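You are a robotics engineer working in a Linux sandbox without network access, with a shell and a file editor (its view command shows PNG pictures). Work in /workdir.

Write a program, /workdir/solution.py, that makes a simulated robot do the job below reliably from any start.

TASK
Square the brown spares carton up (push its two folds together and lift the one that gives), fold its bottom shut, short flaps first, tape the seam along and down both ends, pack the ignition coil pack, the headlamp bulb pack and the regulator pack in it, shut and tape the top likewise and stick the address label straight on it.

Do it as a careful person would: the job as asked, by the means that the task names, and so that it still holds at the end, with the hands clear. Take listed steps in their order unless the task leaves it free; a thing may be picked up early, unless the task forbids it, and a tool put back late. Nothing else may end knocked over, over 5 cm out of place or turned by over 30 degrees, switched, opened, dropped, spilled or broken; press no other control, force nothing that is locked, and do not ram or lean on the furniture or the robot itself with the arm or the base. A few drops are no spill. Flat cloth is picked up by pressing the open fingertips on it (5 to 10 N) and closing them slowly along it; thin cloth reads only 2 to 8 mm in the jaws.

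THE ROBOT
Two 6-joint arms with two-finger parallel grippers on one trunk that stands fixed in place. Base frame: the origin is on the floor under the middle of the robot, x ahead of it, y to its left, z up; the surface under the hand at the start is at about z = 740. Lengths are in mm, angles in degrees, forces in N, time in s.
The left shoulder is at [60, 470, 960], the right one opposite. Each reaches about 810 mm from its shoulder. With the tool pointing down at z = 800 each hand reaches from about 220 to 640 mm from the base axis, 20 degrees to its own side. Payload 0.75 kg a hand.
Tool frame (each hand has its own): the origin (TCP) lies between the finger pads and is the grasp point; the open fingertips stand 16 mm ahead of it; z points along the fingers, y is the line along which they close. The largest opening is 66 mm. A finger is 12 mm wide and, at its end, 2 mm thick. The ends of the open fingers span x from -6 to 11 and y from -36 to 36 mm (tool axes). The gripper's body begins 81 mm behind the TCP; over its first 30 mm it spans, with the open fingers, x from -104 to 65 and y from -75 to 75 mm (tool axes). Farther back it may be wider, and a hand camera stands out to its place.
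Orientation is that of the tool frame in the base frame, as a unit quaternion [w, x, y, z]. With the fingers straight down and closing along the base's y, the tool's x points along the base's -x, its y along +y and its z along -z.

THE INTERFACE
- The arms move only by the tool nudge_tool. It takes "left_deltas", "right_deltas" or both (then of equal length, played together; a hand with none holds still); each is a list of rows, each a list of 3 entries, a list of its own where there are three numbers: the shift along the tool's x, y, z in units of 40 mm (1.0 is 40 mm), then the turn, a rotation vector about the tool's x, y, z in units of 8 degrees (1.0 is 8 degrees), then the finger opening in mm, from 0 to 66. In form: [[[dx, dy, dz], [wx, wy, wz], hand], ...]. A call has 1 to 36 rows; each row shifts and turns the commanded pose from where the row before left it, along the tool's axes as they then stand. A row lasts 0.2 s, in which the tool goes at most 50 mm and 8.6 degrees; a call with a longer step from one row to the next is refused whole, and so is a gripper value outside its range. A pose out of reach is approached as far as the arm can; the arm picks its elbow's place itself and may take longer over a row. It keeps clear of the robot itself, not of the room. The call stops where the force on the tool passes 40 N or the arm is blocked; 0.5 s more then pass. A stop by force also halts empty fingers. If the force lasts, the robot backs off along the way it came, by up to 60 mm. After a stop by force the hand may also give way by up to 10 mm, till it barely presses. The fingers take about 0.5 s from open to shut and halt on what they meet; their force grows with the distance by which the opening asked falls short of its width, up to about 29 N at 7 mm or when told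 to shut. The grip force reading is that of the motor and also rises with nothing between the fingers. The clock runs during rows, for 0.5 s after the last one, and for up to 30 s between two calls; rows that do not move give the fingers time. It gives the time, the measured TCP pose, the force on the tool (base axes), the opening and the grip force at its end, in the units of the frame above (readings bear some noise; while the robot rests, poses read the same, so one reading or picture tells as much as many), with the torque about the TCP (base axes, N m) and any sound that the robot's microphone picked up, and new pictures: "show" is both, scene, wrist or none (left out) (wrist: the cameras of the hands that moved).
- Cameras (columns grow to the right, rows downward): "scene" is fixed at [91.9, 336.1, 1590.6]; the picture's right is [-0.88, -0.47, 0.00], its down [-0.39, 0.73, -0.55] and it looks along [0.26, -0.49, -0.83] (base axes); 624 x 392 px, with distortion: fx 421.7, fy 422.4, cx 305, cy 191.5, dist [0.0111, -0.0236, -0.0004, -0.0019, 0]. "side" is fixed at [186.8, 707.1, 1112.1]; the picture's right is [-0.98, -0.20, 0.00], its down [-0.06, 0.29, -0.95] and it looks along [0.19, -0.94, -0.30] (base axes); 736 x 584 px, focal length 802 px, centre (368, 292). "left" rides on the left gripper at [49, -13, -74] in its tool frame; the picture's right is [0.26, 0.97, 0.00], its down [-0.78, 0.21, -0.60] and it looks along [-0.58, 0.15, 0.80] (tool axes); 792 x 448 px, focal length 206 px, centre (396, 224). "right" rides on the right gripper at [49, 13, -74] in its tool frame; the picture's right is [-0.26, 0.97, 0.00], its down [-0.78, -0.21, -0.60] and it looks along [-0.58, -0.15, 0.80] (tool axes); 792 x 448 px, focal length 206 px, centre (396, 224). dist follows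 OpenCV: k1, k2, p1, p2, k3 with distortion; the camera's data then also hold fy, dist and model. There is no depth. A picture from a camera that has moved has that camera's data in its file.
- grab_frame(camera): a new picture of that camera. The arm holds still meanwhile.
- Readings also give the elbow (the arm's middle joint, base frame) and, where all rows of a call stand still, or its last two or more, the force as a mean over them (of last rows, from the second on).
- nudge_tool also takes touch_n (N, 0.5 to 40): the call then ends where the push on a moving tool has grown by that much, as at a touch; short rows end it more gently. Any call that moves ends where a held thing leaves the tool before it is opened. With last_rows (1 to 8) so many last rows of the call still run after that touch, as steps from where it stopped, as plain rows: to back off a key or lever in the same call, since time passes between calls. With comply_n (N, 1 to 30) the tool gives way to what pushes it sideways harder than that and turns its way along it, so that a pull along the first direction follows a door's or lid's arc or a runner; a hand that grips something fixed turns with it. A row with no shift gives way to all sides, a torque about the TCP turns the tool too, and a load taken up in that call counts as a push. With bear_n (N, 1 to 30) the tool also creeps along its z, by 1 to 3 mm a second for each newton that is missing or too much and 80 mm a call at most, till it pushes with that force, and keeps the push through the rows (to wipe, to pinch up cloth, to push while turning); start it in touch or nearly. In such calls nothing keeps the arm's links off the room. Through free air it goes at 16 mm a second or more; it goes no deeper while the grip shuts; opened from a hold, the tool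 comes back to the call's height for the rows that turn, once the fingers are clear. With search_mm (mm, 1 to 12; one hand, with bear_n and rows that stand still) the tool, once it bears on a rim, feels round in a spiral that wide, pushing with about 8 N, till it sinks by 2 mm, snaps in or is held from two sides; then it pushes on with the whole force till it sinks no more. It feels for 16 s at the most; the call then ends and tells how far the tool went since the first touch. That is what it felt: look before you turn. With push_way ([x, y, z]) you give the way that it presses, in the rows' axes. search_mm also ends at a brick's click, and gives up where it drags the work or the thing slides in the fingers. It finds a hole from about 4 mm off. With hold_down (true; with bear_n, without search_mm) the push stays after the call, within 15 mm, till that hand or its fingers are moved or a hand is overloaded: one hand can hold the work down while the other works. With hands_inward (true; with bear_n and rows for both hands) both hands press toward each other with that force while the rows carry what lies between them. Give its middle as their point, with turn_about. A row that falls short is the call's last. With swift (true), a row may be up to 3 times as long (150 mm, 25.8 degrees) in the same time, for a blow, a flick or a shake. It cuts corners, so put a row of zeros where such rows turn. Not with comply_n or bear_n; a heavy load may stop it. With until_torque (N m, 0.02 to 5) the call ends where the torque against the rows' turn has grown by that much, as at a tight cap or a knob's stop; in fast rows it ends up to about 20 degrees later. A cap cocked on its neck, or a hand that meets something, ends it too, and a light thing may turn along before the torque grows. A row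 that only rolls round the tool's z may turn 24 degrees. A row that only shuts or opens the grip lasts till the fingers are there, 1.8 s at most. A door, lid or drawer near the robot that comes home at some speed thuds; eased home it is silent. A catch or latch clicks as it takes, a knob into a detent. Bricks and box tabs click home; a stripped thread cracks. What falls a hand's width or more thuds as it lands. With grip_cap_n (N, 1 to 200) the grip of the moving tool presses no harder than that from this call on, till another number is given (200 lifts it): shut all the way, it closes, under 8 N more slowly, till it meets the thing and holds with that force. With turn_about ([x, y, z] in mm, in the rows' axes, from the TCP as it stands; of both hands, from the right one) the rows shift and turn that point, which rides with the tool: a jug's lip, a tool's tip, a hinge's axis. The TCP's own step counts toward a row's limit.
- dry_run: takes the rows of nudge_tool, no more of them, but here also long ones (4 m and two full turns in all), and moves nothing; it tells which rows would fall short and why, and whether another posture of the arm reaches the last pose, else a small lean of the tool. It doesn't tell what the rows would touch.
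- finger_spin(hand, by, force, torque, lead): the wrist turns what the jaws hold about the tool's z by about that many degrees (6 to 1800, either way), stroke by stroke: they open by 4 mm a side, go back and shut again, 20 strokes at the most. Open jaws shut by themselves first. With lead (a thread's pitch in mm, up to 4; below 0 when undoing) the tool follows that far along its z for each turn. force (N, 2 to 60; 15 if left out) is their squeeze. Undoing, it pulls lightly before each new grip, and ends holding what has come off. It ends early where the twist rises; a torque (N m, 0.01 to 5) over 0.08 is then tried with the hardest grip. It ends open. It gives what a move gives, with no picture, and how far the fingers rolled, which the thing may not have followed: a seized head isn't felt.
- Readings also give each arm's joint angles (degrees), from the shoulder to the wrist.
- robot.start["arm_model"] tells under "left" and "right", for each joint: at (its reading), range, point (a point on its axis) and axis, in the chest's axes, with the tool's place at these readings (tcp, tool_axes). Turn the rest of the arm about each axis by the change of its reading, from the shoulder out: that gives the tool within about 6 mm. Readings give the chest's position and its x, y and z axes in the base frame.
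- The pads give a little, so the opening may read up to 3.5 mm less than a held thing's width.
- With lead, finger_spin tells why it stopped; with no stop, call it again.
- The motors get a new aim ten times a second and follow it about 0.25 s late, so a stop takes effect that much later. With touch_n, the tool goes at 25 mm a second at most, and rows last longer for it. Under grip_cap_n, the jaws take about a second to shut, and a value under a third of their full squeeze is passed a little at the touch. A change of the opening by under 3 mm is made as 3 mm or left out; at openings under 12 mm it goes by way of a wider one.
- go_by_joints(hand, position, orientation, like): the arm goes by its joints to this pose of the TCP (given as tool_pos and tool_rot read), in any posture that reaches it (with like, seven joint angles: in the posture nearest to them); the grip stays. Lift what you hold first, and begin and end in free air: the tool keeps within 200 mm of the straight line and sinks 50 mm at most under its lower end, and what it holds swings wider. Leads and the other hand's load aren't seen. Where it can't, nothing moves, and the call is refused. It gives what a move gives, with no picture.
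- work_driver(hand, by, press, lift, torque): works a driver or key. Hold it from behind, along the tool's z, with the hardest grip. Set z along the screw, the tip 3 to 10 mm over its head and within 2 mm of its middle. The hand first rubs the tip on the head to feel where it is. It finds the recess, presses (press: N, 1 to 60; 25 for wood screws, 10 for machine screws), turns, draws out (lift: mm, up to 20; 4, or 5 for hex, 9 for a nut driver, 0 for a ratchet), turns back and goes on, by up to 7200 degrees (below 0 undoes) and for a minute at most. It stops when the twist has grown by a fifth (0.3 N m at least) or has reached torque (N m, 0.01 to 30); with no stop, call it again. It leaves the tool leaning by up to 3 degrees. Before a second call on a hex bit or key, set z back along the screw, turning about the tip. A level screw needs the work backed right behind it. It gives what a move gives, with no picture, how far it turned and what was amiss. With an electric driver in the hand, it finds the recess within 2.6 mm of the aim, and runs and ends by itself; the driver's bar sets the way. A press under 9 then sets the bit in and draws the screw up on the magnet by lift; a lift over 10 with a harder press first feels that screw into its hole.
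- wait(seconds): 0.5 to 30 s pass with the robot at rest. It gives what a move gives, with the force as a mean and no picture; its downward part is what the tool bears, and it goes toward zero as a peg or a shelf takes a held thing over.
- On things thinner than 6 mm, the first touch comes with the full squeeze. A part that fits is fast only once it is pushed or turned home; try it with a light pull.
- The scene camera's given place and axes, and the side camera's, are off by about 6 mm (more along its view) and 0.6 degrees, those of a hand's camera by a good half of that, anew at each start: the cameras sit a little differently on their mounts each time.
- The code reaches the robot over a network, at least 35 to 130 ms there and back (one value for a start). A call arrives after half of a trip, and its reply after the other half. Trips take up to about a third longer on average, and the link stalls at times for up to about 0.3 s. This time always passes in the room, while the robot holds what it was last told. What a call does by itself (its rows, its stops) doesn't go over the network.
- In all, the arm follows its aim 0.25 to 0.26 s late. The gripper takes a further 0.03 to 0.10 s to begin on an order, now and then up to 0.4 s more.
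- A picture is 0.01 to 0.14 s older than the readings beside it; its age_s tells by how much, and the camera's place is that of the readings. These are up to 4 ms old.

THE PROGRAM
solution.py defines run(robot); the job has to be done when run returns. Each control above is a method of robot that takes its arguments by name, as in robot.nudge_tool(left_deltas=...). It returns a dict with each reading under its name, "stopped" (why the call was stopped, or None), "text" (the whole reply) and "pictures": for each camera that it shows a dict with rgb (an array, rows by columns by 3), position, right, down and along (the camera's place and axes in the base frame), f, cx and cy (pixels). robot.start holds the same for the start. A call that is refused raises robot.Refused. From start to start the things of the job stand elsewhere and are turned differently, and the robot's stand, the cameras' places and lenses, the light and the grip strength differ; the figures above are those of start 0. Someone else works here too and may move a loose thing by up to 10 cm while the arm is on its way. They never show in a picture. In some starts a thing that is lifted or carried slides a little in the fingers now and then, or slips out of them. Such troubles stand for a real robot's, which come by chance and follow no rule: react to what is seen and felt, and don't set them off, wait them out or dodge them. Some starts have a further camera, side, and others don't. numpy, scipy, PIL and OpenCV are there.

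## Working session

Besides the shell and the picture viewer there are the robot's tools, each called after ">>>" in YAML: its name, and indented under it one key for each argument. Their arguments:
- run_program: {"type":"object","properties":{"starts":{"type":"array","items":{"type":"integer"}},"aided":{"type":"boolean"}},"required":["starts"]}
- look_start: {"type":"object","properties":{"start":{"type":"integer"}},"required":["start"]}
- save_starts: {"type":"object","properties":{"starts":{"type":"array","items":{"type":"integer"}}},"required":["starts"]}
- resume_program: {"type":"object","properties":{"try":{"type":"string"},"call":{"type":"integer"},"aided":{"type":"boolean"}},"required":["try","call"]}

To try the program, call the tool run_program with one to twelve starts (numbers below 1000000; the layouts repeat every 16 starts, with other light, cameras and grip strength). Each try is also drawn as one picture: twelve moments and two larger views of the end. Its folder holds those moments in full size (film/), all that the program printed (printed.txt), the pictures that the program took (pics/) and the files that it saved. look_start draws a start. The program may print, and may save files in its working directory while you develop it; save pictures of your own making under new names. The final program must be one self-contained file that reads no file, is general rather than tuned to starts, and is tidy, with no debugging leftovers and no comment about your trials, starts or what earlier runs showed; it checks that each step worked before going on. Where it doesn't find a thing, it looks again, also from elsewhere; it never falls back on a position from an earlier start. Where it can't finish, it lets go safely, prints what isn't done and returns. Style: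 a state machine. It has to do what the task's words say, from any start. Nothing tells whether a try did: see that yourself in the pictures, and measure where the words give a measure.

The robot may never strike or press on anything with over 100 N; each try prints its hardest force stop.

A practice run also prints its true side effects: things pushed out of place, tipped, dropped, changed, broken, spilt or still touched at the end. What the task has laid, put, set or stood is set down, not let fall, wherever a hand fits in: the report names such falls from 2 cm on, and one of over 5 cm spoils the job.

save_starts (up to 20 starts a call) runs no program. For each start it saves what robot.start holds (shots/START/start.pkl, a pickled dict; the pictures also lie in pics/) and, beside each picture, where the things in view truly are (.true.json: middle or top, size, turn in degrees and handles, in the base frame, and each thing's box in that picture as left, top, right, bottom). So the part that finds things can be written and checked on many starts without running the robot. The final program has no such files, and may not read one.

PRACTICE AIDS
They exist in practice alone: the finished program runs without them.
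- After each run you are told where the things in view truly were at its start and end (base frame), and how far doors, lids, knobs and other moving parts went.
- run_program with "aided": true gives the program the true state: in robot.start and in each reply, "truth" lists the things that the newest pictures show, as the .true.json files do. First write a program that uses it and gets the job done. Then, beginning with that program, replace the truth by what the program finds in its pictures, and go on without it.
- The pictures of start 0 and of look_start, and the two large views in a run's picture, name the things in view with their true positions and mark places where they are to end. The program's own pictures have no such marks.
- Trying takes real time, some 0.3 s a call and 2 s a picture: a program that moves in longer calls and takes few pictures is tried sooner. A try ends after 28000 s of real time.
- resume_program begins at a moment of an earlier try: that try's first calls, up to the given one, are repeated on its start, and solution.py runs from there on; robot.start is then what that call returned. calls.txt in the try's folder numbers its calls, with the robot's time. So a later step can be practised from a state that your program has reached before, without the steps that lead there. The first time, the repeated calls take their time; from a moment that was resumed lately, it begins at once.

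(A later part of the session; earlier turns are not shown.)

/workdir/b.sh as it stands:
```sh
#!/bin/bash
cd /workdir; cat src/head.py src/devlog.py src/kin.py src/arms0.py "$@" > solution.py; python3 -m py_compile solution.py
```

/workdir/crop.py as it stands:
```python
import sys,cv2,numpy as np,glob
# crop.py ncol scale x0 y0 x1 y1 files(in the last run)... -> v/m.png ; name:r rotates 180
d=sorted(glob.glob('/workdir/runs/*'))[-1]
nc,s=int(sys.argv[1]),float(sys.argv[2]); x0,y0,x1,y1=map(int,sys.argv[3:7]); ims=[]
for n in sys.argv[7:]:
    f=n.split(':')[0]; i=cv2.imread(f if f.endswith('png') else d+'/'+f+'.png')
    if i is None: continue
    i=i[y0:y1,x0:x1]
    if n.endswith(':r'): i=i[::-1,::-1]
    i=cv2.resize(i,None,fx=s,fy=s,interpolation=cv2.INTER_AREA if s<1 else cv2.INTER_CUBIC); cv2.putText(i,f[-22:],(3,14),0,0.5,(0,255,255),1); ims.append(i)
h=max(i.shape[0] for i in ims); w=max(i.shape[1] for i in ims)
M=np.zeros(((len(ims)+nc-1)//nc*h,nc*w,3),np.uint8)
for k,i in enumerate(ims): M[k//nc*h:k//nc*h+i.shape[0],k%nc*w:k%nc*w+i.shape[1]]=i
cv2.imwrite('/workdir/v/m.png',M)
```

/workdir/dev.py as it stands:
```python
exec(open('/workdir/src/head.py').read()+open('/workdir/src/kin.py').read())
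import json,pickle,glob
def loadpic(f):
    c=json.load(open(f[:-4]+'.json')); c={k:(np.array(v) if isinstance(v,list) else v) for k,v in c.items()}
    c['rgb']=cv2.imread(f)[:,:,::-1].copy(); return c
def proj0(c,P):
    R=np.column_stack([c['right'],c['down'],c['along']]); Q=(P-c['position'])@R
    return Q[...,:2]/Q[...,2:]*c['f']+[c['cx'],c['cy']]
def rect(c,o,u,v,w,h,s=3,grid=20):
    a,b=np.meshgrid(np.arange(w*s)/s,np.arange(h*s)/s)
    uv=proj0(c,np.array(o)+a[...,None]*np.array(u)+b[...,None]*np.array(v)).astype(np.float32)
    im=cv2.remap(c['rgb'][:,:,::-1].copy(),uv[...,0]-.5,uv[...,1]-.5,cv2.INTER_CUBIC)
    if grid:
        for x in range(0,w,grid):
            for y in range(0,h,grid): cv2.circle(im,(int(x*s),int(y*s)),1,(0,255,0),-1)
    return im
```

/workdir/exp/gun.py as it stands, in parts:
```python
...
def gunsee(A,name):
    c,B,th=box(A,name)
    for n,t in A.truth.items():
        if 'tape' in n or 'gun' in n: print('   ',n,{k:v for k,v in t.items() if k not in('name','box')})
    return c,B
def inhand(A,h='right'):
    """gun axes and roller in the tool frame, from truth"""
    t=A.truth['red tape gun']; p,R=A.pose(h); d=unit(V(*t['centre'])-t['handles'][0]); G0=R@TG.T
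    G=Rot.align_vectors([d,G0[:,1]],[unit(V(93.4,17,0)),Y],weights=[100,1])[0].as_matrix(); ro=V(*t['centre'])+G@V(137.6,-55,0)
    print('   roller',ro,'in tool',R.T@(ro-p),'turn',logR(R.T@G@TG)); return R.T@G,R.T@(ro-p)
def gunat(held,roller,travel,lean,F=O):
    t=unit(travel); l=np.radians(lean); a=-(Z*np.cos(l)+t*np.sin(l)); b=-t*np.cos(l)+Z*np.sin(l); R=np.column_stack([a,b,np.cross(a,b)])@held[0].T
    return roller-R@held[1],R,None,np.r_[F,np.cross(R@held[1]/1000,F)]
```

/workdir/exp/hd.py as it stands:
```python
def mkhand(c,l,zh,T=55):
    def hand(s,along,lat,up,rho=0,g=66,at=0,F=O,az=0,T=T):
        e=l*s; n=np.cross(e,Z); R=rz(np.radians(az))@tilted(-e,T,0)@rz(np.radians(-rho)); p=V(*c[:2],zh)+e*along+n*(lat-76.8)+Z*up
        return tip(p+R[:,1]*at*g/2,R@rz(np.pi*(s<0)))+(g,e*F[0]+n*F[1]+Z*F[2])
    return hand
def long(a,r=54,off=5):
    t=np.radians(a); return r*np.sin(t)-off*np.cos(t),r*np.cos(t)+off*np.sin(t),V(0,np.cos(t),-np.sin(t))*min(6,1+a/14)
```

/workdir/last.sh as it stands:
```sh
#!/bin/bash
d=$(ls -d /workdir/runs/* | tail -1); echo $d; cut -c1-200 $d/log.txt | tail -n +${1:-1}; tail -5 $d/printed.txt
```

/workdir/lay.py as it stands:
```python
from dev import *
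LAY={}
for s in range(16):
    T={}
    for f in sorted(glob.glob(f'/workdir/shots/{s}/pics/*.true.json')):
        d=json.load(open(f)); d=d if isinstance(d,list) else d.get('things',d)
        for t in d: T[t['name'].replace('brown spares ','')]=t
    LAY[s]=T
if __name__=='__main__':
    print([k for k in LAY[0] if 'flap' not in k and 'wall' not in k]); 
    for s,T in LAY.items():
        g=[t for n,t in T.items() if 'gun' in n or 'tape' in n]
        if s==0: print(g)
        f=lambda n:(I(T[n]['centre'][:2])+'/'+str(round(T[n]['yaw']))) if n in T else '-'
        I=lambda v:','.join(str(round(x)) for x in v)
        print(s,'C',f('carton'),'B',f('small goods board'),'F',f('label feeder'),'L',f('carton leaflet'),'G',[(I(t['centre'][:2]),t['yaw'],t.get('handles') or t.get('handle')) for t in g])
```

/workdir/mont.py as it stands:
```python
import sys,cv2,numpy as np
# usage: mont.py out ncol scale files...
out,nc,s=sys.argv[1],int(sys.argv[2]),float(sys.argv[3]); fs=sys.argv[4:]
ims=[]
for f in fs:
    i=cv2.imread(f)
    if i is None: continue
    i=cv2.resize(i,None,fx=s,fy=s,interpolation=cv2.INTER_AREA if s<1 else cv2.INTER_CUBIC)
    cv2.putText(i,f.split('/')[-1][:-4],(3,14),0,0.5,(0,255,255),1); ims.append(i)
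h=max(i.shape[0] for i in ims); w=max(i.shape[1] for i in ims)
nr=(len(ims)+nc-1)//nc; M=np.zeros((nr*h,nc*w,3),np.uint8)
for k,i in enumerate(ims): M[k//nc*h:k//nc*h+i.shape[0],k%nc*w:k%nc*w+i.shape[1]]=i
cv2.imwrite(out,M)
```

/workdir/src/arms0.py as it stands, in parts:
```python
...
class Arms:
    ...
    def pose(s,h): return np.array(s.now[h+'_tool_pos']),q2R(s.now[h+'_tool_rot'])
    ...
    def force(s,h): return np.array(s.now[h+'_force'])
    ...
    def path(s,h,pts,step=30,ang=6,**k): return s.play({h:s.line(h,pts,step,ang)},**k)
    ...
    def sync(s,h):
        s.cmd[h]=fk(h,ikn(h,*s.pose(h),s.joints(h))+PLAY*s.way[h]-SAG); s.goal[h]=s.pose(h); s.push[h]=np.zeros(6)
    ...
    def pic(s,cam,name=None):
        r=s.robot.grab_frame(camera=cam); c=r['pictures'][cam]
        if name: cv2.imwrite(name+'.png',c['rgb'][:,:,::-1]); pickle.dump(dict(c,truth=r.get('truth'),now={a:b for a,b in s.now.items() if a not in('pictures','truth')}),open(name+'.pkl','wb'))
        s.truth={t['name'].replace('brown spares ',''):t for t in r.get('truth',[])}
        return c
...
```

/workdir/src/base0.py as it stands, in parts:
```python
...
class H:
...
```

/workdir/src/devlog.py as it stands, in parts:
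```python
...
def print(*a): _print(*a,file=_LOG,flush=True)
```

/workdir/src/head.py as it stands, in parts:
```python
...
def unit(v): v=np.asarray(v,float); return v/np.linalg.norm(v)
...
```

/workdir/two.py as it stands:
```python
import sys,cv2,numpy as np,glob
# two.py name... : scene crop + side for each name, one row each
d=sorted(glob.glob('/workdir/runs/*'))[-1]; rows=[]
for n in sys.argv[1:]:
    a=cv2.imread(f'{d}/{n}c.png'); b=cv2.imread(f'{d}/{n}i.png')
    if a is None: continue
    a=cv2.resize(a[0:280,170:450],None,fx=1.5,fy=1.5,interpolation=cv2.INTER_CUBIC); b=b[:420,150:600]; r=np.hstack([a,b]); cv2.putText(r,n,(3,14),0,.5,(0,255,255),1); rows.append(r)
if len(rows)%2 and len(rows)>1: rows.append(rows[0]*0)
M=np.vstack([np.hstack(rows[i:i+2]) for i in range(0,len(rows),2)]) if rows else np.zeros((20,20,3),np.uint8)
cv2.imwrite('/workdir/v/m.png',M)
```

>>> resume_program:
  try: "055_start0"
  call: 182
  aided: true

```text
start 0: the program crashed; ended at 223 s after 8 calls; force stops 0; side effects: pk gun is still touched; picture: runs/056_start0/film.png
truly, at the start (base frame, mm): brown spares carton middle [387.0, -150.0, 742.0], turned -90.0 degrees; ignition coil pack middle [332.0, 198.0, 770.0], turned -90.0 degrees; brown spares carton inside top [342.0, -150.0, 818.0], turned -90.0 degrees; headlamp bulb pack middle [287.0, 90.0, 771.0], turned -90.0 degrees; regulator pack middle [377.0, 90.0, 767.0], turned -90.0 degrees; address label middle [506.0, 120.0, 815.0], turned -90.0 degrees; small goods board middle [332.0, 130.0, 744.0], turned -90.0 degrees; label feeder middle [532.0, 120.0, 777.0], turned -90.0 degrees; brown spares carton left bottom flap middle [302.0, -115.0, 748.0], turned to 0.0 degrees (shut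 90.0, open 0.0); brown spares carton front bottom flap middle [298.0, -150.0, 742.0], turned to 0.0 degrees (shut 90.0, open 0.0); brown spares carton left wall middle [387.0, -115.0, 748.0], turned to 2.0 degrees (shut 90.0, open 0.0); brown spares carton left top flap middle [472.0, -115.0, 748.0], turned to 0.0 degrees (shut 90.0, open 0.0); brown spares carton back bottom flap middle [298.0, -300.0, 751.0], turned to 0.0 degrees (shut 90.0, open 0.0); brown spares carton back wall middle [387.0, -300.0, 751.0], turned to 178.0 degrees (shut 90.0, open 0.0); brown spares carton front top flap middle [476.0, -150.0, 742.0], turned to 0.0 degrees (shut 90.0, open 0.0); brown spares carton back top flap middle [476.0, -300.0, 751.0], turned to 0.0 degrees (shut 90.0, open 0.0)
truly, at the end (base frame, mm): brown spares carton middle [287.0, -138.0, 866.0], turned -99.0 degrees; ignition coil pack middle [332.0, 198.0, 770.0], turned -90.0 degrees; brown spares carton inside top [362.0, -150.0, 911.0], turned -99.0 degrees; headlamp bulb pack middle [287.0, 90.0, 771.0], turned -90.0 degrees; regulator pack middle [371.0, 86.0, 767.0], turned -87.0 degrees; address label middle [506.0, 120.0, 815.0], turned -90.0 degrees; red tape gun middle [366.0, -137.0, 1078.0], turned -100.0 degrees; brown spares carton left wall middle [380.0, -43.0, 866.0], turned to 87.6 degrees (shut 90.0, open 0.0); brown spares carton left bottom flap middle [372.0, -80.0, 913.0], turned to 90.0 degrees (shut 90.0, open 0.0); brown spares carton front bottom flap middle [324.0, -144.0, 917.0], turned to 90.3 degrees (shut 90.0, open 0.0); brown spares carton back bottom flap middle [399.0, -162.0, 917.0], turned to 90.3 degrees (shut 90.0, open 0.0); brown spares carton left top flap middle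 [380.0, -43.0, 782.0], turned to 0.0 degrees (shut 90.0, open 0.0); label feeder middle [532.0, 120.0, 777.0], turned -90.0 degrees; small goods board middle [332.0, 130.0, 744.0], turned -90.0 degrees; brown spares carton right bottom flap middle [351.0, -226.0, 913.0], turned to 90.0 degrees (shut 90.0, open 0.0); brown spares carton back wall middle [437.0, -168.0, 866.0], turned to 92.4 degrees (shut 90.0, open 0.0)
truly, parts that move: brown spares carton left bottom flap turns from 90 (shut) to 0 (open) degrees: 0 at the start, 0 to 90 on the way, 90 at the end; brown spares carton front bottom flap turns from 90 (shut) to 0 (open) degrees: 0 at the start, 0 to 90.3 on the way, 90.3 at the end; brown spares carton left wall turns from 90 (shut) to 0 (open) degrees: 2 at the start, 2 to 87.6 on the way, 87.6 at the end; brown spares carton left top flap turns from 90 (shut) to 0 (open) degrees: 0 at the start, 0 to 0 on the way, 0 at the end; brown spares carton back bottom flap turns from 90 (shut) to 0 (open) degrees: 0 at the start, 0 to 90.3 on the way, 90.3 at the end; brown spares carton back wall turns from 90 (shut) to 0 (open) degrees: 178 at the start, 92.4 to 178 on the way, 92.4 at the end; brown spares carton front top flap turns from 90 (shut) to 0 (open) degrees: 0 at the start, 0 to 0.3 on the way, 0.2 at the end; brown spares carton back top flap turns from 90 (shut) to 0 (open) degrees: 0 at the start, 0 to 1.1 on the way, 1.1 at the end
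Traceback (most recent call last):
  File "solution.py", line 291, in run
    A.path(h,[G(40,15,10),G(40,60,10)],step=6,free=False); rep('g3')
    ~~~~~~^^^^^^^^^^^^^^^^^^^^^^^^^^^^^^^^^^^^^^^^^^^^^^^
  File "solution.py", line 144, in path
    def path(s,h,pts,step=30,ang=6,**k): return s.play({h:s.line(h,pts,step,ang)},**k)
                                                ~~~~~~^^^^^^^^^^^^^^^^^^^^^^^^^^^^^^^^
  File "solution.py", line 102, in play
    aims={h:s.aims(h,v) for h,v in paths.items()}
            ~~~~~~^^^^^
  File "solution.py", line 94, in aims
    if margin(n)<1: print('!! reach',h,j,len(path),w[0],n); raise RuntimeError('reach')
                                                            ^^^^^^^^^^^^^^^^^^^^^^^^^^^
RuntimeError: reach
```

```bash
cd /workdir && ./last.sh | grep -v 'red tape\|BOX'; python3 two.py g1 g2 g3 g4 g5; python3 -c "
import cv2,glob
m=cv2.imread('v/m.png'); r=cv2.imread('runs/056_start0/r5.png'); m[840:1260,870:870+792]=r[:420]; cv2.imwrite('v/m.png',m)"; tail -1 runs/056_start0/calls.txt
```

```text
/workdir/runs/056_start0
resumed (np.float64(0.39999999999997726), '/workdir/runs/055_start0/states.pkl')
   TRUTH back B:90; back T:1; front B:90; front T:0; left B:90; left T:0; right B:90
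   roller [ 365.3 -151.5  932.9] in tool [-64.7 -25.8 200.1] turn [-3.8 15.7 -1.9]
221.5 l 397 81 986 err -7 -9 22 est 4 -1 -13 g 32.8 
   TRUTH back B:90; front B:90; left B:90; left T:0; right B:90
   roller [ 365.1 -150.5  932.9] in tool [-64.5 -26.4 200.5] turn [-3.8 15.7 -1.9]
   => along 3 up 15 F [-4.1 -8.9  2.3]
222.9 r 364 -112 1146 err 1 5 1 est 2 3 -7 g 21.8 
   >> heard: rip
   TRUTH back B:90; front B:90; left B:90; left T:0; right B:90
   roller [ 372.1 -104.2  933.6] in tool [-62.7 -28.1 201.8] turn [-3.3 16.3 -1.7]
   => along 50 up 15 F [ -7.2 -12.2  -5.4]
!! reach right 10 13 [ 362.6 -117.3 1178.8] None
            ~~~~~~^^^^^
  File "solution.py", line 94, in aims
    if margin(n)<1: print('!! reach',h,j,len(path),w[0],n); raise RuntimeError('reach')
                                                            ^^^^^^^^^^^^^^^^^^^^^^^^^^^
RuntimeError: reach
190 223.1 s grab_frame[ WARN:0@0.035] global loadsave.cpp:275 findDecoder imread_('/workdir/runs/056_start0/g3c.png'): can't open/read file: check file path/integrity
[ WARN:0@0.035] global loadsave.cpp:275 findDecoder imread_('/workdir/runs/056_start0/g3i.png'): can't open/read file: check file path/integrity
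[ WARN:0@0.035] global loadsave.cpp:275 findDecoder imread_('/workdir/runs/056_start0/g4c.png'): can't open/read file: check file path/integrity
[ WARN:0@0.035] global loadsave.cpp:275 findDecoder imread_('/workdir/runs/056_start0/g4i.png'): can't open/read file: check file path/integrity
[ WARN:0@0.035] global loadsave.cpp:275 findDecoder imread_('/workdir/runs/056_start0/g5c.png'): can't open/read file: check file path/integrity
[ WARN:0@0.035] global loadsave.cpp:275 findDecoder imread_('/workdir/runs/056_start0/g5i.png'): can't open/read file: check file path/integrity
[ WARN:0@0.018] global loadsave.cpp:275 findDecoder imread_('runs/056_start0/r5.png'): can't open/read file: check file path/integrity
Traceback (most recent call last):
  File "<string>", line 3, in <module>
    m=cv2.imread('v/m.png'); r=cv2.imread('runs/056_start0/r5.png'); m[840:1260,870:870+792]=r[:420]; cv2.imwrite('v/m.png',m)
                                                                                             ~^^^^^^
TypeError: 'NoneType' object is not subscriptable
```

View /workdir/v/m.png

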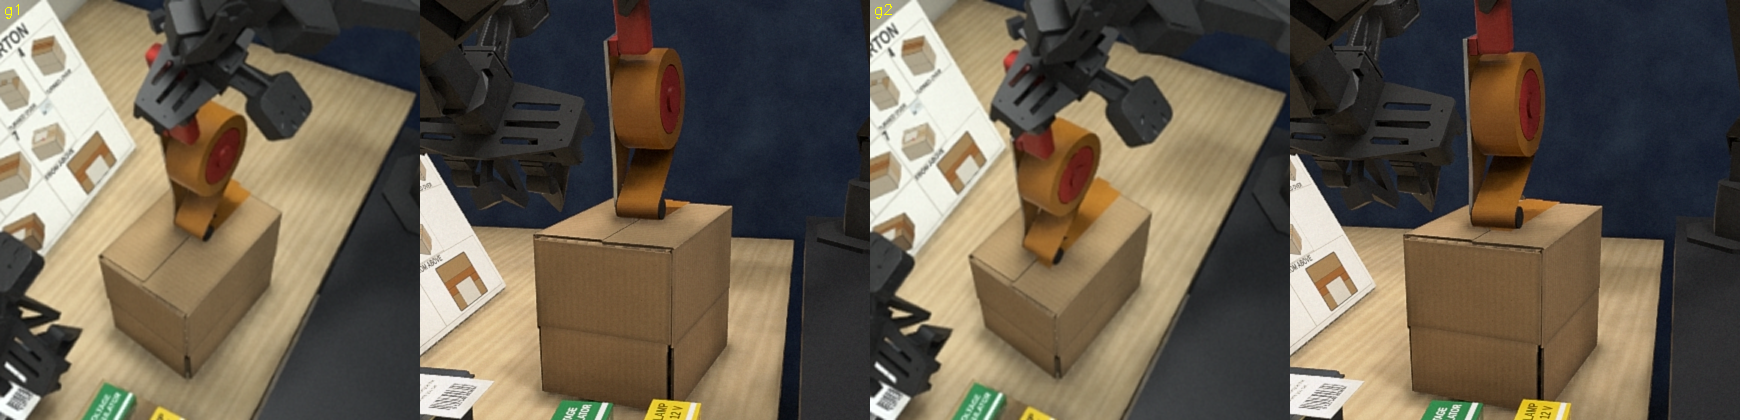

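```bash
cd /workdir && cat > exp/e1.py <<'E'
def run(robot):
    A=Arms(robot); h='right'
    c,B=gunsee(A,'b')
    t=-unit(B[:,0]*[1,1,0]); C=c+Z*52; held=inhand(A)
    G=lambda al,up,lean,F=O:gunat(held,C+t*al+Z*up,t,lean,F)
    def rep(n):
        c,B=gunsee(A,n); H=inhand(A); p,R=A.pose(h); r=p+R@H[1]-c; print('   => along',round(r@t),'up',round(r[2]-52),'F',A.force(h))
    A.path(h,[G(48,17,5),G(45,55,-5)],step=6,free=False); rep('g3')
    A.path(h,[G(-60,80,-10)],step=12,free=False); rep('g4')
    A.path(h,[G(-260,60,-10),G(-300,-30,-10)],step=20,free=False); rep('g5'); A.pic('right','r5')
E
./b.sh exp/sq.py exp/tr.py exp/hd.py exp/gun.py exp/e1.py
```

```text
(no output)
```

>>> resume_program:
  try: "056_start0"
  call: 190
  aided: true

```text
start 0: the program crashed; ended at 230 s after 8 calls; force stops 0; side effects: pk gun is still touched; picture: runs/057_start0/film.png
truly, at the start (base frame, mm): brown spares carton middle [387.0, -150.0, 742.0], turned -90.0 degrees; ignition coil pack middle [332.0, 198.0, 770.0], turned -90.0 degrees; brown spares carton inside top [342.0, -150.0, 818.0], turned -90.0 degrees; headlamp bulb pack middle [287.0, 90.0, 771.0], turned -90.0 degrees; regulator pack middle [377.0, 90.0, 767.0], turned -90.0 degrees; address label middle [506.0, 120.0, 815.0], turned -90.0 degrees; small goods board middle [332.0, 130.0, 744.0], turned -90.0 degrees; label feeder middle [532.0, 120.0, 777.0], turned -90.0 degrees; brown spares carton left bottom flap middle [302.0, -115.0, 748.0], turned to 0.0 degrees (shut 90.0, open 0.0); brown spares carton front bottom flap middle [298.0, -150.0, 742.0], turned to 0.0 degrees (shut 90.0, open 0.0); brown spares carton left wall middle [387.0, -115.0, 748.0], turned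 to 2.0 degrees (shut 90.0, open 0.0); brown spares carton left top flap middle [472.0, -115.0, 748.0], turned to 0.0 degrees (shut 90.0, open 0.0); brown spares carton back bottom flap middle [298.0, -300.0, 751.0], turned to 0.0 degrees (shut 90.0, open 0.0); brown spares carton back wall middle [387.0, -300.0, 751.0], turned to 178.0 degrees (shut 90.0, open 0.0); brown spares carton front top flap middle [476.0, -150.0, 742.0], turned to 0.0 degrees (shut 90.0, open 0.0); brown spares carton back top flap middle [476.0, -300.0, 751.0], turned to 0.0 degrees (shut 90.0, open 0.0)
truly, at the end (base frame, mm): brown spares carton middle [287.0, -138.0, 866.0], turned -99.0 degrees; ignition coil pack middle [332.0, 198.0, 770.0], turned -90.0 degrees; brown spares carton inside top [362.0, -150.0, 911.0], turned -99.0 degrees; headlamp bulb pack middle [287.0, 90.0, 771.0], turned -90.0 degrees; regulator pack middle [371.0, 86.0, 767.0], turned -87.0 degrees; address label middle [506.0, 120.0, 815.0], turned -90.0 degrees; red tape gun middle [342.0, -287.0, 1114.0], turned 83.0 degrees; brown spares carton left wall middle [380.0, -43.0, 866.0], turned to 87.6 degrees (shut 90.0, open 0.0); brown spares carton left bottom flap middle [372.0, -80.0, 913.0], turned to 90.0 degrees (shut 90.0, open 0.0); brown spares carton left top flap middle [380.0, -43.0, 782.0], turned to 0.0 degrees (shut 90.0, open 0.0); brown spares carton front bottom flap middle [324.0, -144.0, 917.0], turned to 90.3 degrees (shut 90.0, open 0.0); label feeder middle [532.0, 120.0, 777.0], turned -90.0 degrees; brown spares carton back bottom flap middle [399.0, -162.0, 917.0], turned to 90.3 degrees (shut 90.0, open 0.0); small goods board middle [332.0, 130.0, 744.0], turned -90.0 degrees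; brown spares carton back wall middle [437.0, -168.0, 866.0], turned to 92.4 degrees (shut 90.0, open 0.0); brown spares carton right bottom flap middle [351.0, -226.0, 913.0], turned to 90.0 degrees (shut 90.0, open 0.0)
truly, parts that move: brown spares carton left bottom flap turns from 90 (shut) to 0 (open) degrees: 0 at the start, 0 to 90 on the way, 90 at the end; brown spares carton front bottom flap turns from 90 (shut) to 0 (open) degrees: 0 at the start, 0 to 90.3 on the way, 90.3 at the end; brown spares carton left wall turns from 90 (shut) to 0 (open) degrees: 2 at the start, 2 to 87.6 on the way, 87.6 at the end; brown spares carton left top flap turns from 90 (shut) to 0 (open) degrees: 0 at the start, 0 to 0 on the way, 0 at the end; brown spares carton back bottom flap turns from 90 (shut) to 0 (open) degrees: 0 at the start, 0 to 90.3 on the way, 90.3 at the end; brown spares carton back wall turns from 90 (shut) to 0 (open) degrees: 178 at the start, 92.4 to 178 on the way, 92.4 at the end; brown spares carton front top flap turns from 90 (shut) to 0 (open) degrees: 0 at the start, 0 to 0.2 on the way, 0.2 at the end; brown spares carton back top flap turns from 90 (shut) to 0 (open) degrees: 0 at the start, 0 to 1.1 on the way, 1.1 at the end
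Traceback (most recent call last):
  File "solution.py", line 290, in run
    A.path(h,[G(-260,60,-10),G(-300,-30,-10)],step=20,free=False); rep('g5'); A.pic('right','r5')
    ~~~~~~^^^^^^^^^^^^^^^^^^^^^^^^^^^^^^^^^^^^^^^^^^^^^^^^^^^^^^^
  File "solution.py", line 144, in path
    def path(s,h,pts,step=30,ang=6,**k): return s.play({h:s.line(h,pts,step,ang)},**k)
                                                ~~~~~~^^^^^^^^^^^^^^^^^^^^^^^^^^^^^^^^
  File "solution.py", line 102, in play
    aims={h:s.aims(h,v) for h,v in paths.items()}
            ~~~~~~^^^^^
  File "solution.py", line 94, in aims
    if margin(n)<1: print('!! reach',h,j,len(path),w[0],n); raise RuntimeError('reach')
                                                            ^^^^^^^^^^^^^^^^^^^^^^^^^^^
RuntimeError: reach
```

```bash
cd /workdir && ./last.sh | grep -v 'red tape'; python3 two.py g3 g4 g5 2>/dev/null; python3 -c "
import cv2,glob
m=cv2.imread('v/m.png'); r=cv2.imread('runs/057_start0/r5.png'); m[420:840,870:870+792]=r[:420]; cv2.imwrite('v/m.png',m)"; tail -1 runs/057_start0/calls.txt
```

```text
/workdir/runs/057_start0
resumed (np.float64(0.4000000000000341), '/workdir/runs/056_start0/states.pkl')
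BOX b [ 362.1 -153.1  866.2] l [-0.16, -0.99, -0.0] h [0.0, 0.0, -1.0] th 87.6
   TRUTH back B:90; front B:90; left B:90; left T:0; right B:90
   roller [ 372.1 -101.8  933.9] in tool [-62.8 -30.2 201. ] turn [-2.8 16.2 -1.4]
226.6 r 358 -164 1176 err 3 2 -2 est 0 0 2 g 21.6 
BOX g3 [ 362.1 -153.1  866.2] l [-0.16, -0.99, -0.0] h [0.0, 0.0, -1.0] th 87.6
   TRUTH back B:90; front B:90; left B:90; left T:0; right B:90
   roller [ 374.4 -104.   962.3] in tool [-62.7 -31.9 211.1] turn [-2.3 16.9 -1.1]
   => along 50 up 44 F [ 8.2 13.   5. ]
229.5 r 335 -285 1198 err 0 3 1 est 0 -1 -1 g 21.6 
   >> heard: snap
BOX g4 [ 362.1 -153.1  866.2] l [-0.16, -0.99, -0.0] h [0.0, 0.0, -1.0] th 87.6
   TRUTH back B:90; front B:90; left B:90; left T:0; right B:90
   roller [ 355.3 -208.   989.3] in tool [-64.2 -27.4 211.9] turn [-2.6 16.2 -1.3]
   => along -55 up 71 F [6.2 6.9 3.9]
!! reach right 9 16 [ 306.2 -467.4 1178.2] [  -9.6  -30.3   98.1   12.6   92.9 -175.5]
            ~~~~~~^^^^^
  File "solution.py", line 94, in aims
    if margin(n)<1: print('!! reach',h,j,len(path),w[0],n); raise RuntimeError('reach')
                                                            ^^^^^^^^^^^^^^^^^^^^^^^^^^^
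RuntimeError: reach
198 229.6 s grab_frame[ WARN:0@0.018] global loadsave.cpp:275 findDecoder imread_('runs/057_start0/r5.png'): can't open/read file: check file path/integrity
Traceback (most recent call last):
  File "<string>", line 3, in <module>
    m=cv2.imread('v/m.png'); r=cv2.imread('runs/057_start0/r5.png'); m[420:840,870:870+792]=r[:420]; cv2.imwrite('v/m.png',m)
                                                                                            ~^^^^^^
TypeError: 'NoneType' object is not subscriptable
```

View /workdir/v/m.png

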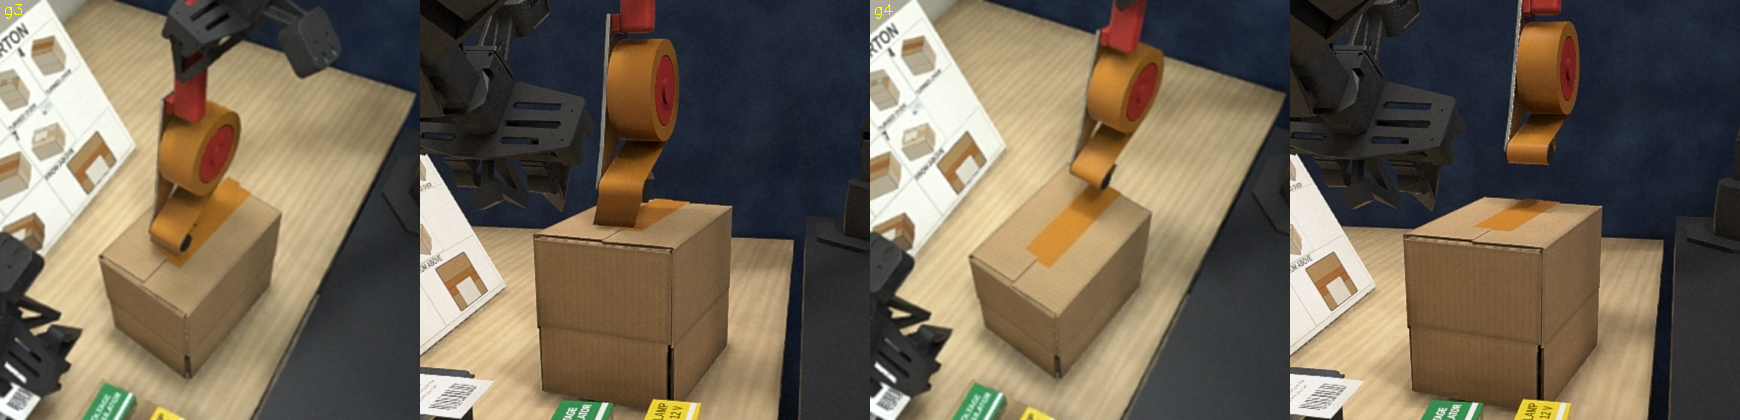

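```bash
cd /workdir && cat > exp/e1.py <<'E'
def run(robot):
    A=Arms(robot); h='right'
    c,B=gunsee(A,'b')
    t=-unit(B[:,0]*[1,1,0]); C=c+Z*52; held=inhand(A)
    G=lambda al,up,lean,F=O:gunat(held,C+t*al+Z*up,t,lean,F)
    A.path(h,[G(-230,60,20),G(-300,-90,25)],step=20); A.pic('right','r5')
    A.path(h,[G(-330,-130,10)],step=20); A.pic('right','r6')
E
./b.sh exp/sq.py exp/tr.py exp/hd.py exp/gun.py exp/e1.py
```

```text
(no output)
```

>>> resume_program:
  try: "057_start0"
  call: 198
  aided: true

```text
start 0: the program ran to its end; ended at 235 s after 6 calls; force stops 0; side effects: pk gun is still touched; picture: runs/058_start0/film.png
truly, at the start (base frame, mm): brown spares carton middle [387.0, -150.0, 742.0], turned -90.0 degrees; ignition coil pack middle [332.0, 198.0, 770.0], turned -90.0 degrees; brown spares carton inside top [342.0, -150.0, 818.0], turned -90.0 degrees; headlamp bulb pack middle [287.0, 90.0, 771.0], turned -90.0 degrees; regulator pack middle [377.0, 90.0, 767.0], turned -90.0 degrees; address label middle [506.0, 120.0, 815.0], turned -90.0 degrees; small goods board middle [332.0, 130.0, 744.0], turned -90.0 degrees; label feeder middle [532.0, 120.0, 777.0], turned -90.0 degrees; brown spares carton left bottom flap middle [302.0, -115.0, 748.0], turned to 0.0 degrees (shut 90.0, open 0.0); brown spares carton front bottom flap middle [298.0, -150.0, 742.0], turned to 0.0 degrees (shut 90.0, open 0.0); brown spares carton left wall middle [387.0, -115.0, 748.0], turned to 2.0 degrees (shut 90.0, open 0.0); brown spares carton left top flap middle [472.0, -115.0, 748.0], turned to 0.0 degrees (shut 90.0, open 0.0); brown spares carton back bottom flap middle [298.0, -300.0, 751.0], turned to 0.0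 degrees (shut 90.0, open 0.0); brown spares carton back wall middle [387.0, -300.0, 751.0], turned to 178.0 degrees (shut 90.0, open 0.0); brown spares carton front top flap middle [476.0, -150.0, 742.0], turned to 0.0 degrees (shut 90.0, open 0.0); brown spares carton back top flap middle [476.0, -300.0, 751.0], turned to 0.0 degrees (shut 90.0, open 0.0)
truly, at the end (base frame, mm): brown spares carton middle [287.0, -138.0, 866.0], turned -99.0 degrees; ignition coil pack middle [332.0, 198.0, 770.0], turned -90.0 degrees; brown spares carton inside top [362.0, -150.0, 911.0], turned -99.0 degrees; headlamp bulb pack middle [287.0, 90.0, 771.0], turned -90.0 degrees; regulator pack middle [371.0, 86.0, 767.0], turned -87.0 degrees; address label middle [506.0, 120.0, 815.0], turned -90.0 degrees; red tape gun middle [301.0, -510.0, 936.0], turned -107.0 degrees; brown spares carton left wall middle [380.0, -43.0, 866.0], turned to 87.6 degrees (shut 90.0, open 0.0); brown spares carton left bottom flap middle [372.0, -80.0, 913.0], turned to 90.0 degrees (shut 90.0, open 0.0); brown spares carton left top flap middle [380.0, -43.0, 782.0], turned to 0.0 degrees (shut 90.0, open 0.0); brown spares carton front bottom flap middle [324.0, -144.0, 917.0], turned to 90.3 degrees (shut 90.0, open 0.0); label feeder middle [532.0, 120.0, 777.0], turned -90.0 degrees; brown spares carton back bottom flap middle [399.0, -162.0, 917.0], turned to 90.3 degrees (shut 90.0, open 0.0); small goods board middle [332.0, 130.0, 744.0], turned -90.0 degrees; brown spares carton right wall middle [344.0, -263.0, 866.0], turned to 87.6 degrees (shut 90.0, open 0.0); brown spares carton right bottom flap middle [351.0, -226.0, 913.0], turned to 90.0 degrees (shut 90.0, open 0.0)
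truly, parts that move: brown spares carton left bottom flap turns from 90 (shut) to 0 (open) degrees: 0 at the start, 0 to 90 on the way, 90 at the end; brown spares carton front bottom flap turns from 90 (shut) to 0 (open) degrees: 0 at the start, 0 to 90.3 on the way, 90.3 at the end; brown spares carton left wall turns from 90 (shut) to 0 (open) degrees: 2 at the start, 2 to 87.6 on the way, 87.6 at the end; brown spares carton left top flap turns from 90 (shut) to 0 (open) degrees: 0 at the start, 0 to 0 on the way, 0 at the end; brown spares carton back bottom flap turns from 90 (shut) to 0 (open) degrees: 0 at the start, 0 to 90.3 on the way, 90.3 at the end; brown spares carton back wall turns from 90 (shut) to 0 (open) degrees: 178 at the start, 92.4 to 178 on the way, 92.4 at the end; brown spares carton front top flap turns from 90 (shut) to 0 (open) degrees: 0 at the start, 0 to 0.2 on the way, 0.2 at the end; brown spares carton back top flap turns from 90 (shut) to 0 (open) degrees: 0 at the start, 0 to 0 on the way, 0 at the end
```

```bash
cd /workdir && ./last.sh | grep -v 'red tape'; python3 crop.py 2 1 0 0 792 448 r5 r6
```

```text
/workdir/runs/058_start0
resumed (np.float64(1.0999999999999943), '/workdir/runs/057_start0/states.pkl')
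BOX b [ 362.1 -153.1  866.2] l [-0.16, -0.99, -0.0] h [0.0, 0.0, -1.0] th 87.6
   TRUTH back B:90; front B:90; left B:90; left T:0; right B:90
   roller [ 352.5 -214.5  993.6] in tool [-61.9 -23.7 205.9] turn [-3.6 16.  -1.8]
233.2 r 314 -395 1038 err 0 -1 1 est 1 0 0 g 21.6 
234.8 r 301 -476 1005 err 0 2 1 est 1 -1 -2 g 21.6 
```

View /workdir/v/m.png

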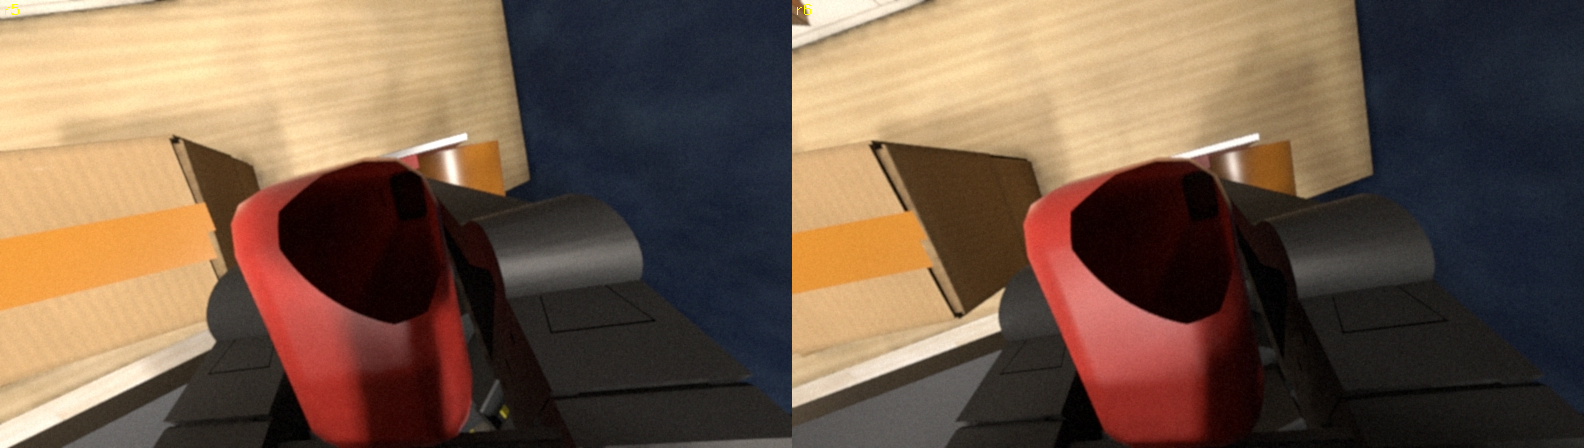

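```bash
cd /workdir && cat > exp/e1.py <<'E'
def run(robot):
    A=Arms(robot); h='right'; A.sync('left')
    c,B=gunsee(A,'b'); hand=mkhand(c,B[:,0],c[2]+50.5)
    t=-unit(B[:,0]*[1,1,0]); C=c+Z*52; held=inhand(A)
    A.path('left',[hand(-1,80,76.8,40,0,36,0,O,0,45)]); A.path('left',[hand(-1,80,76.8,6,0,36,0,O,0,45),hand(-1,80,76.8,6,0,36,0,-Z*20,0,45)],step=8,free=False)
    G=lambda al,up,lean,F=O:gunat(held,C+t*al+Z*up,t,lean,F)
    def rep(n):
        c,B=gunsee(A,n); H=inhand(A); p,R=A.pose(h); r=p+R@H[1]-c; print('   => along',round(r@t),'up',round(r[2]-52),'F',A.force(h))
    A.path(h,[G(-200,-50,10),G(-145,-50,-3)],step=20); rep('g0'); held=inhand(A)
    A.path(h,[G(-123,-50,-3),G(-123,-50,-3,t*3)],step=4,free=False); rep('g1')
    A.path(h,[G(-115,-50,-3,t*6)],step=4,free=False); rep('g2')
    A.path(h,[G(-115,-30,-3,t*6)],step=4,free=False); rep('g3')
    A.path(h,[G(-108,-30,-3,t*9)],step=4,free=False);A.path(h,[G(-108,-10,-3,t*9)],step=4,free=False); rep('g4')
    A.path(h,[G(-150,-10,-3)],step=4,free=False); A.pic('right','r5')
    A.path(h,[G(-280,-60,15)],step=10); A.pic('right','r6')
E
./b.sh exp/sq.py exp/tr.py exp/hd.py exp/gun.py exp/e1.py; tail -1 runs/058_start0/calls.txt
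```

```text
204 234.8 s grab_frame
```

>>> resume_program:
  try: "058_start0"
  call: 204
  aided: true

```text
start 0: the program ran to its end; ended at 257 s after 24 calls; force stops 0; side effects: pk carton back bottom is still touched; pk carton front bottom is still touched; pk gun is still touched; picture: runs/059_start0/film.png
truly, at the start (base frame, mm): brown spares carton middle [387.0, -150.0, 742.0], turned -90.0 degrees; ignition coil pack middle [332.0, 198.0, 770.0], turned -90.0 degrees; brown spares carton inside top [342.0, -150.0, 818.0], turned -90.0 degrees; headlamp bulb pack middle [287.0, 90.0, 771.0], turned -90.0 degrees; regulator pack middle [377.0, 90.0, 767.0], turned -90.0 degrees; address label middle [506.0, 120.0, 815.0], turned -90.0 degrees; small goods board middle [332.0, 130.0, 744.0], turned -90.0 degrees; label feeder middle [532.0, 120.0, 777.0], turned -90.0 degrees; brown spares carton left bottom flap middle [302.0, -115.0, 748.0], turned to 0.0 degrees (shut 90.0, open 0.0); brown spares carton front bottom flap middle [298.0, -150.0, 742.0], turned to 0.0 degrees (shut 90.0, open 0.0); brown spares carton left wall middle [387.0, -115.0, 748.0], turned to 2.0 degrees (shut 90.0, open 0.0); brown spares carton left top flap middle [472.0, -115.0, 748.0], turned to 0.0 degrees (shut 90.0, open 0.0); brown spares carton back bottom flap middle [298.0, -300.0, 751.0], turned to 0.0 degrees (shut 90.0, open 0.0); brown spares carton back wall middle [387.0, -300.0, 751.0], turned to 178.0 degrees (shut 90.0, open 0.0); brown spares carton front top flap middle [476.0, -150.0, 742.0], turned to 0.0 degrees (shut 90.0, open 0.0); brown spares carton back top flap middle [476.0, -300.0, 751.0], turned to 0.0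 degrees (shut 90.0, open 0.0)
truly, at the end (base frame, mm): brown spares carton middle [287.0, -137.0, 867.0], turned -99.0 degrees; ignition coil pack middle [332.0, 198.0, 770.0], turned -90.0 degrees; brown spares carton inside top [362.0, -149.0, 911.0], turned -99.0 degrees; headlamp bulb pack middle [287.0, 90.0, 771.0], turned -90.0 degrees; regulator pack middle [371.0, 86.0, 767.0], turned -87.0 degrees; address label middle [506.0, 120.0, 815.0], turned -90.0 degrees; brown spares carton left bottom flap middle [372.0, -79.0, 913.0], turned to 90.0 degrees (shut 90.0, open 0.0); brown spares carton left wall middle [380.0, -42.0, 866.0], turned to 87.6 degrees (shut 90.0, open 0.0); brown spares carton front bottom flap middle [324.0, -143.0, 917.0], turned to 90.3 degrees (shut 90.0, open 0.0); red tape gun middle [312.0, -452.0, 1006.0], turned -103.0 degrees; brown spares carton back bottom flap middle [400.0, -162.0, 917.0], turned to 90.3 degrees (shut 90.0, open 0.0); brown spares carton back wall middle [437.0, -168.0, 867.0], turned to 92.4 degrees (shut 90.0, open 0.0); brown spares carton left top flap middle [380.0, -42.0, 781.0], turned to 0.0 degrees (shut 90.0, open 0.0); brown spares carton right bottom flap middle [352.0, -225.0, 914.0], turned to 90.0 degrees (shut 90.0, open 0.0); brown spares carton back top flap middle [437.0, -168.0, 778.0], turned to 1.0 degrees (shut 90.0, open 0.0); brown spares carton front top flap middle [287.0, -137.0, 778.0], turned to 0.2 degrees (shut 90.0, open 0.0)
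truly, parts that move: brown spares carton left bottom flap turns from 90 (shut) to 0 (open) degrees: 0 at the start, 0 to 90 on the way, 90 at the end; brown spares carton front bottom flap turns from 90 (shut) to 0 (open) degrees: 0 at the start, 0 to 90.3 on the way, 90.3 at the end; brown spares carton left wall turns from 90 (shut) to 0 (open) degrees: 2 at the start, 2 to 87.6 on the way, 87.6 at the end; brown spares carton left top flap turns from 90 (shut) to 0 (open) degrees: 0 at the start, 0 to 0 on the way, 0 at the end; brown spares carton back bottom flap turns from 90 (shut) to 0 (open) degrees: 0 at the start, 0 to 90.3 on the way, 90.3 at the end; brown spares carton back wall turns from 90 (shut) to 0 (open) degrees: 178 at the start, 92.4 to 178 on the way, 92.4 at the end; brown spares carton front top flap turns from 90 (shut) to 0 (open) degrees: 0 at the start, -4.3 to 0.2 on the way, 0.2 at the end; brown spares carton back top flap turns from 90 (shut) to 0 (open) degrees: 0 at the start, 0 to 5.6 on the way, 1 at the end
```

```bash
cd /workdir && ./last.sh | grep -v 'red tape\|TRUTH'; python3 crop.py 2 1 0 0 792 448 r5 r6
```

```text
/workdir/runs/059_start0
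resumed (np.float64(0.30000000000001137), '/workdir/runs/058_start0/states.pkl')
BOX b [ 362.1 -153.1  866.3] l [-0.16, -0.99, -0.0] h [0.0, 0.0, -1.0] th 87.6
   roller [ 303.7 -482.1  790.5] in tool [-67.1 -15.6 203.1] turn [-4.7 14.9 -2.5]
236.6 l 374 -67 964 err -3 -4 -4 est -1 3 4 g 35.6 
241.0 l 378 -62 933 err 1 0 -1 est 1 -2 -19 g 35.6 
243.7 r 325 -341 1077 err 1 0 0 est -1 -1 1 g 21.6 
BOX g0 [ 362.  -153.1  866.3] l [-0.16, -0.99, -0.0] h [0.0, 0.0, -1.0] th 87.6
   roller [ 345.2 -288.8  869.1] in tool [-63.1 -22.5 205. ] turn [-3.8 16.  -1.9]
   => along -137 up -49 F [6.5 6.4 1.3]
   roller [ 345.2 -288.8  869.1] in tool [-63.1 -22.5 205. ] turn [-3.8 16.  -1.9]
246.1 r 329 -321 1078 err 1 1 0 est 0 5 1 g 21.6 
BOX g1 [ 362.  -153.1  866.3] l [-0.16, -0.99, -0.0] h [0.0, 0.0, -1.0] th 87.6
   roller [ 345.9 -275.3  867.8] in tool [-61.1 -19.9 205.9] turn [-4.7 16.3 -2.4]
   => along -123 up -50 F [-7.4 -8.  -9. ]
247.3 r 330 -310 1078 err 1 4 0 est 0 7 2 g 22.6 
BOX g2 [ 362.  -153.1  866.3] l [-0.16, -0.99, -0.0] h [0.0, 0.0, -1.0] th 87.6
   roller [ 345.3 -273.2  866.3] in tool [-62.4  -6.9 206.3] turn [-7.8 16.  -4. ]
   => along -121 up -52 F [-7.4 -9.9 -7.7]
249.1 r 331 -310 1097 err 2 5 -1 est -3 6 5 g 22.6 
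   >> heard: rip
BOX g3 [ 362.4 -152.5  866.6] l [-0.16, -0.99, 0.0] h [-0.0, -0.0, -1.0] th 87.6
   roller [ 345.4 -274.2  883.9] in tool [-63.1  -4.8 206.9] turn [-8.3 15.8 -4.2]
   => along -123 up -35 F [ -7.4  -7.7 -11.1]
250.3 r 334 -306 1098 err 5 1 -1 est -3 12 6 g 23.6 
   >> heard: rip
251.9 r 336 -303 1118 err 6 5 0 est -5 10 6 g 23.6 
BOX g4 [ 369.1 -148.9  870.5] l [-0.16, -0.99, 0.04] h [-0.01, -0.04, -1.0] th 87.6
   roller [ 354.5 -269.9  904.5] in tool [-61.1   0.1 208. ] turn [-9.4 16.5 -4.7]
   => along -122 up -18 F [ -7.2 -14.4 -13.1]
254.8 r 322 -349 1118 err -1 0 -1 est 1 -1 1 g 21.6 
257.0 r 311 -413 1072 err -2 -2 -1 est 0 1 1 g 21.6 
   >> heard: snap
```

View /workdir/v/m.png

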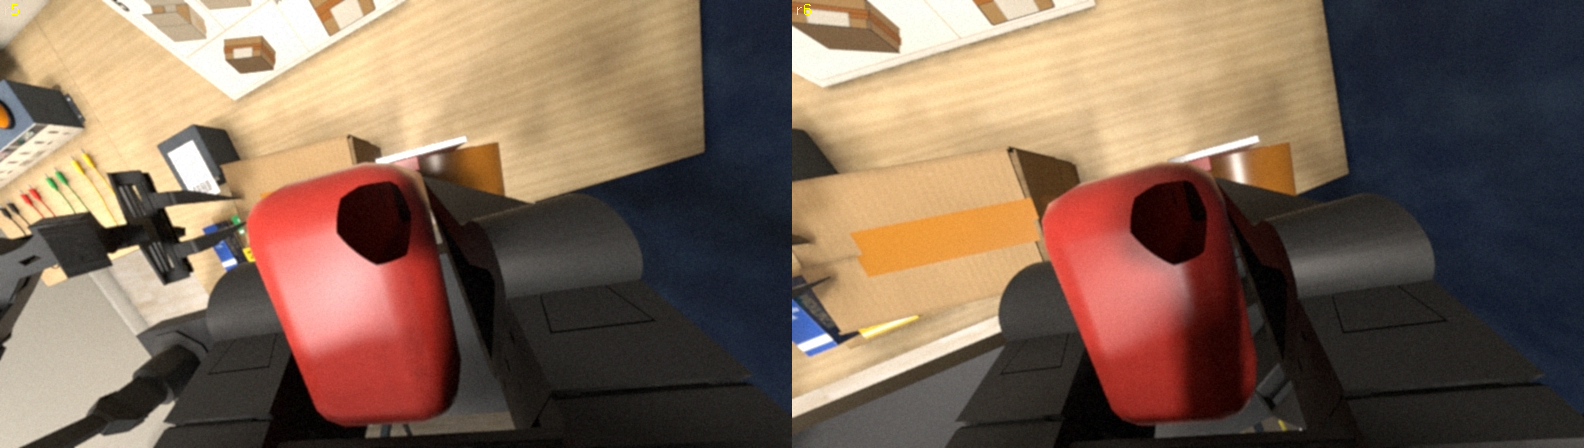

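```bash
cd /workdir
python3 lay.py | tail -16; python3 mont.py v/m.png 4 0.62 $(for i in $(seq 0 15); do ls shots/$i/pics/*scene.png | head -1; done)
```

```text
0 C 387,-150/-90 B 332,130/-90 F 532,120/-90 L - G []
1 C 440,-147/-103 B 379,210/-84 F 571,181/-94 L - G []
2 C 412,-101/-97 B 392,151/-92 F 614,185/-118 L - G []
3 C 432,-141/-85 B 382,180/-90 F 616,173/-83 L - G []
4 C 420,-65/-81 B 353,256/-104 F 558,204/-111 L - G []
5 C 457,-121/-85 B 391,193/-96 F 608,207/-98 L - G []
6 C 407,-105/-111 B 332,180/-90 F 518,216/-74 L - G []
7 C 447,-124/-87 B 408,188/-8 F 613,197/-63 L - G []
8 C 386,-200/-93 B 338,172/-97 F 531,87/-115 L - G []
9 C 488,-150/-80 B 383,148/-98 F - L - G [('460,-533', 7.0, [[370.0, -561.0, 769.0]])]
10 C 472,-208/-94 B 389,44/-75 F 593,115/-80 L - G []
11 C 376,-180/-99 B 333,154/-93 F 559,102/-84 L - G []
12 C 426,-217/-80 B 382,109/-87 F 577,101/-76 L - G []
13 C 468,-155/-80 B 380,109/-100 F 593,100/-116 L - G []
14 C 458,-138/-85 B 382,180/-90 F 596,169/-110 L - G []
15 C 453,-147/-97 B 399,201/-115 F 622,143/-108 L - G []
```

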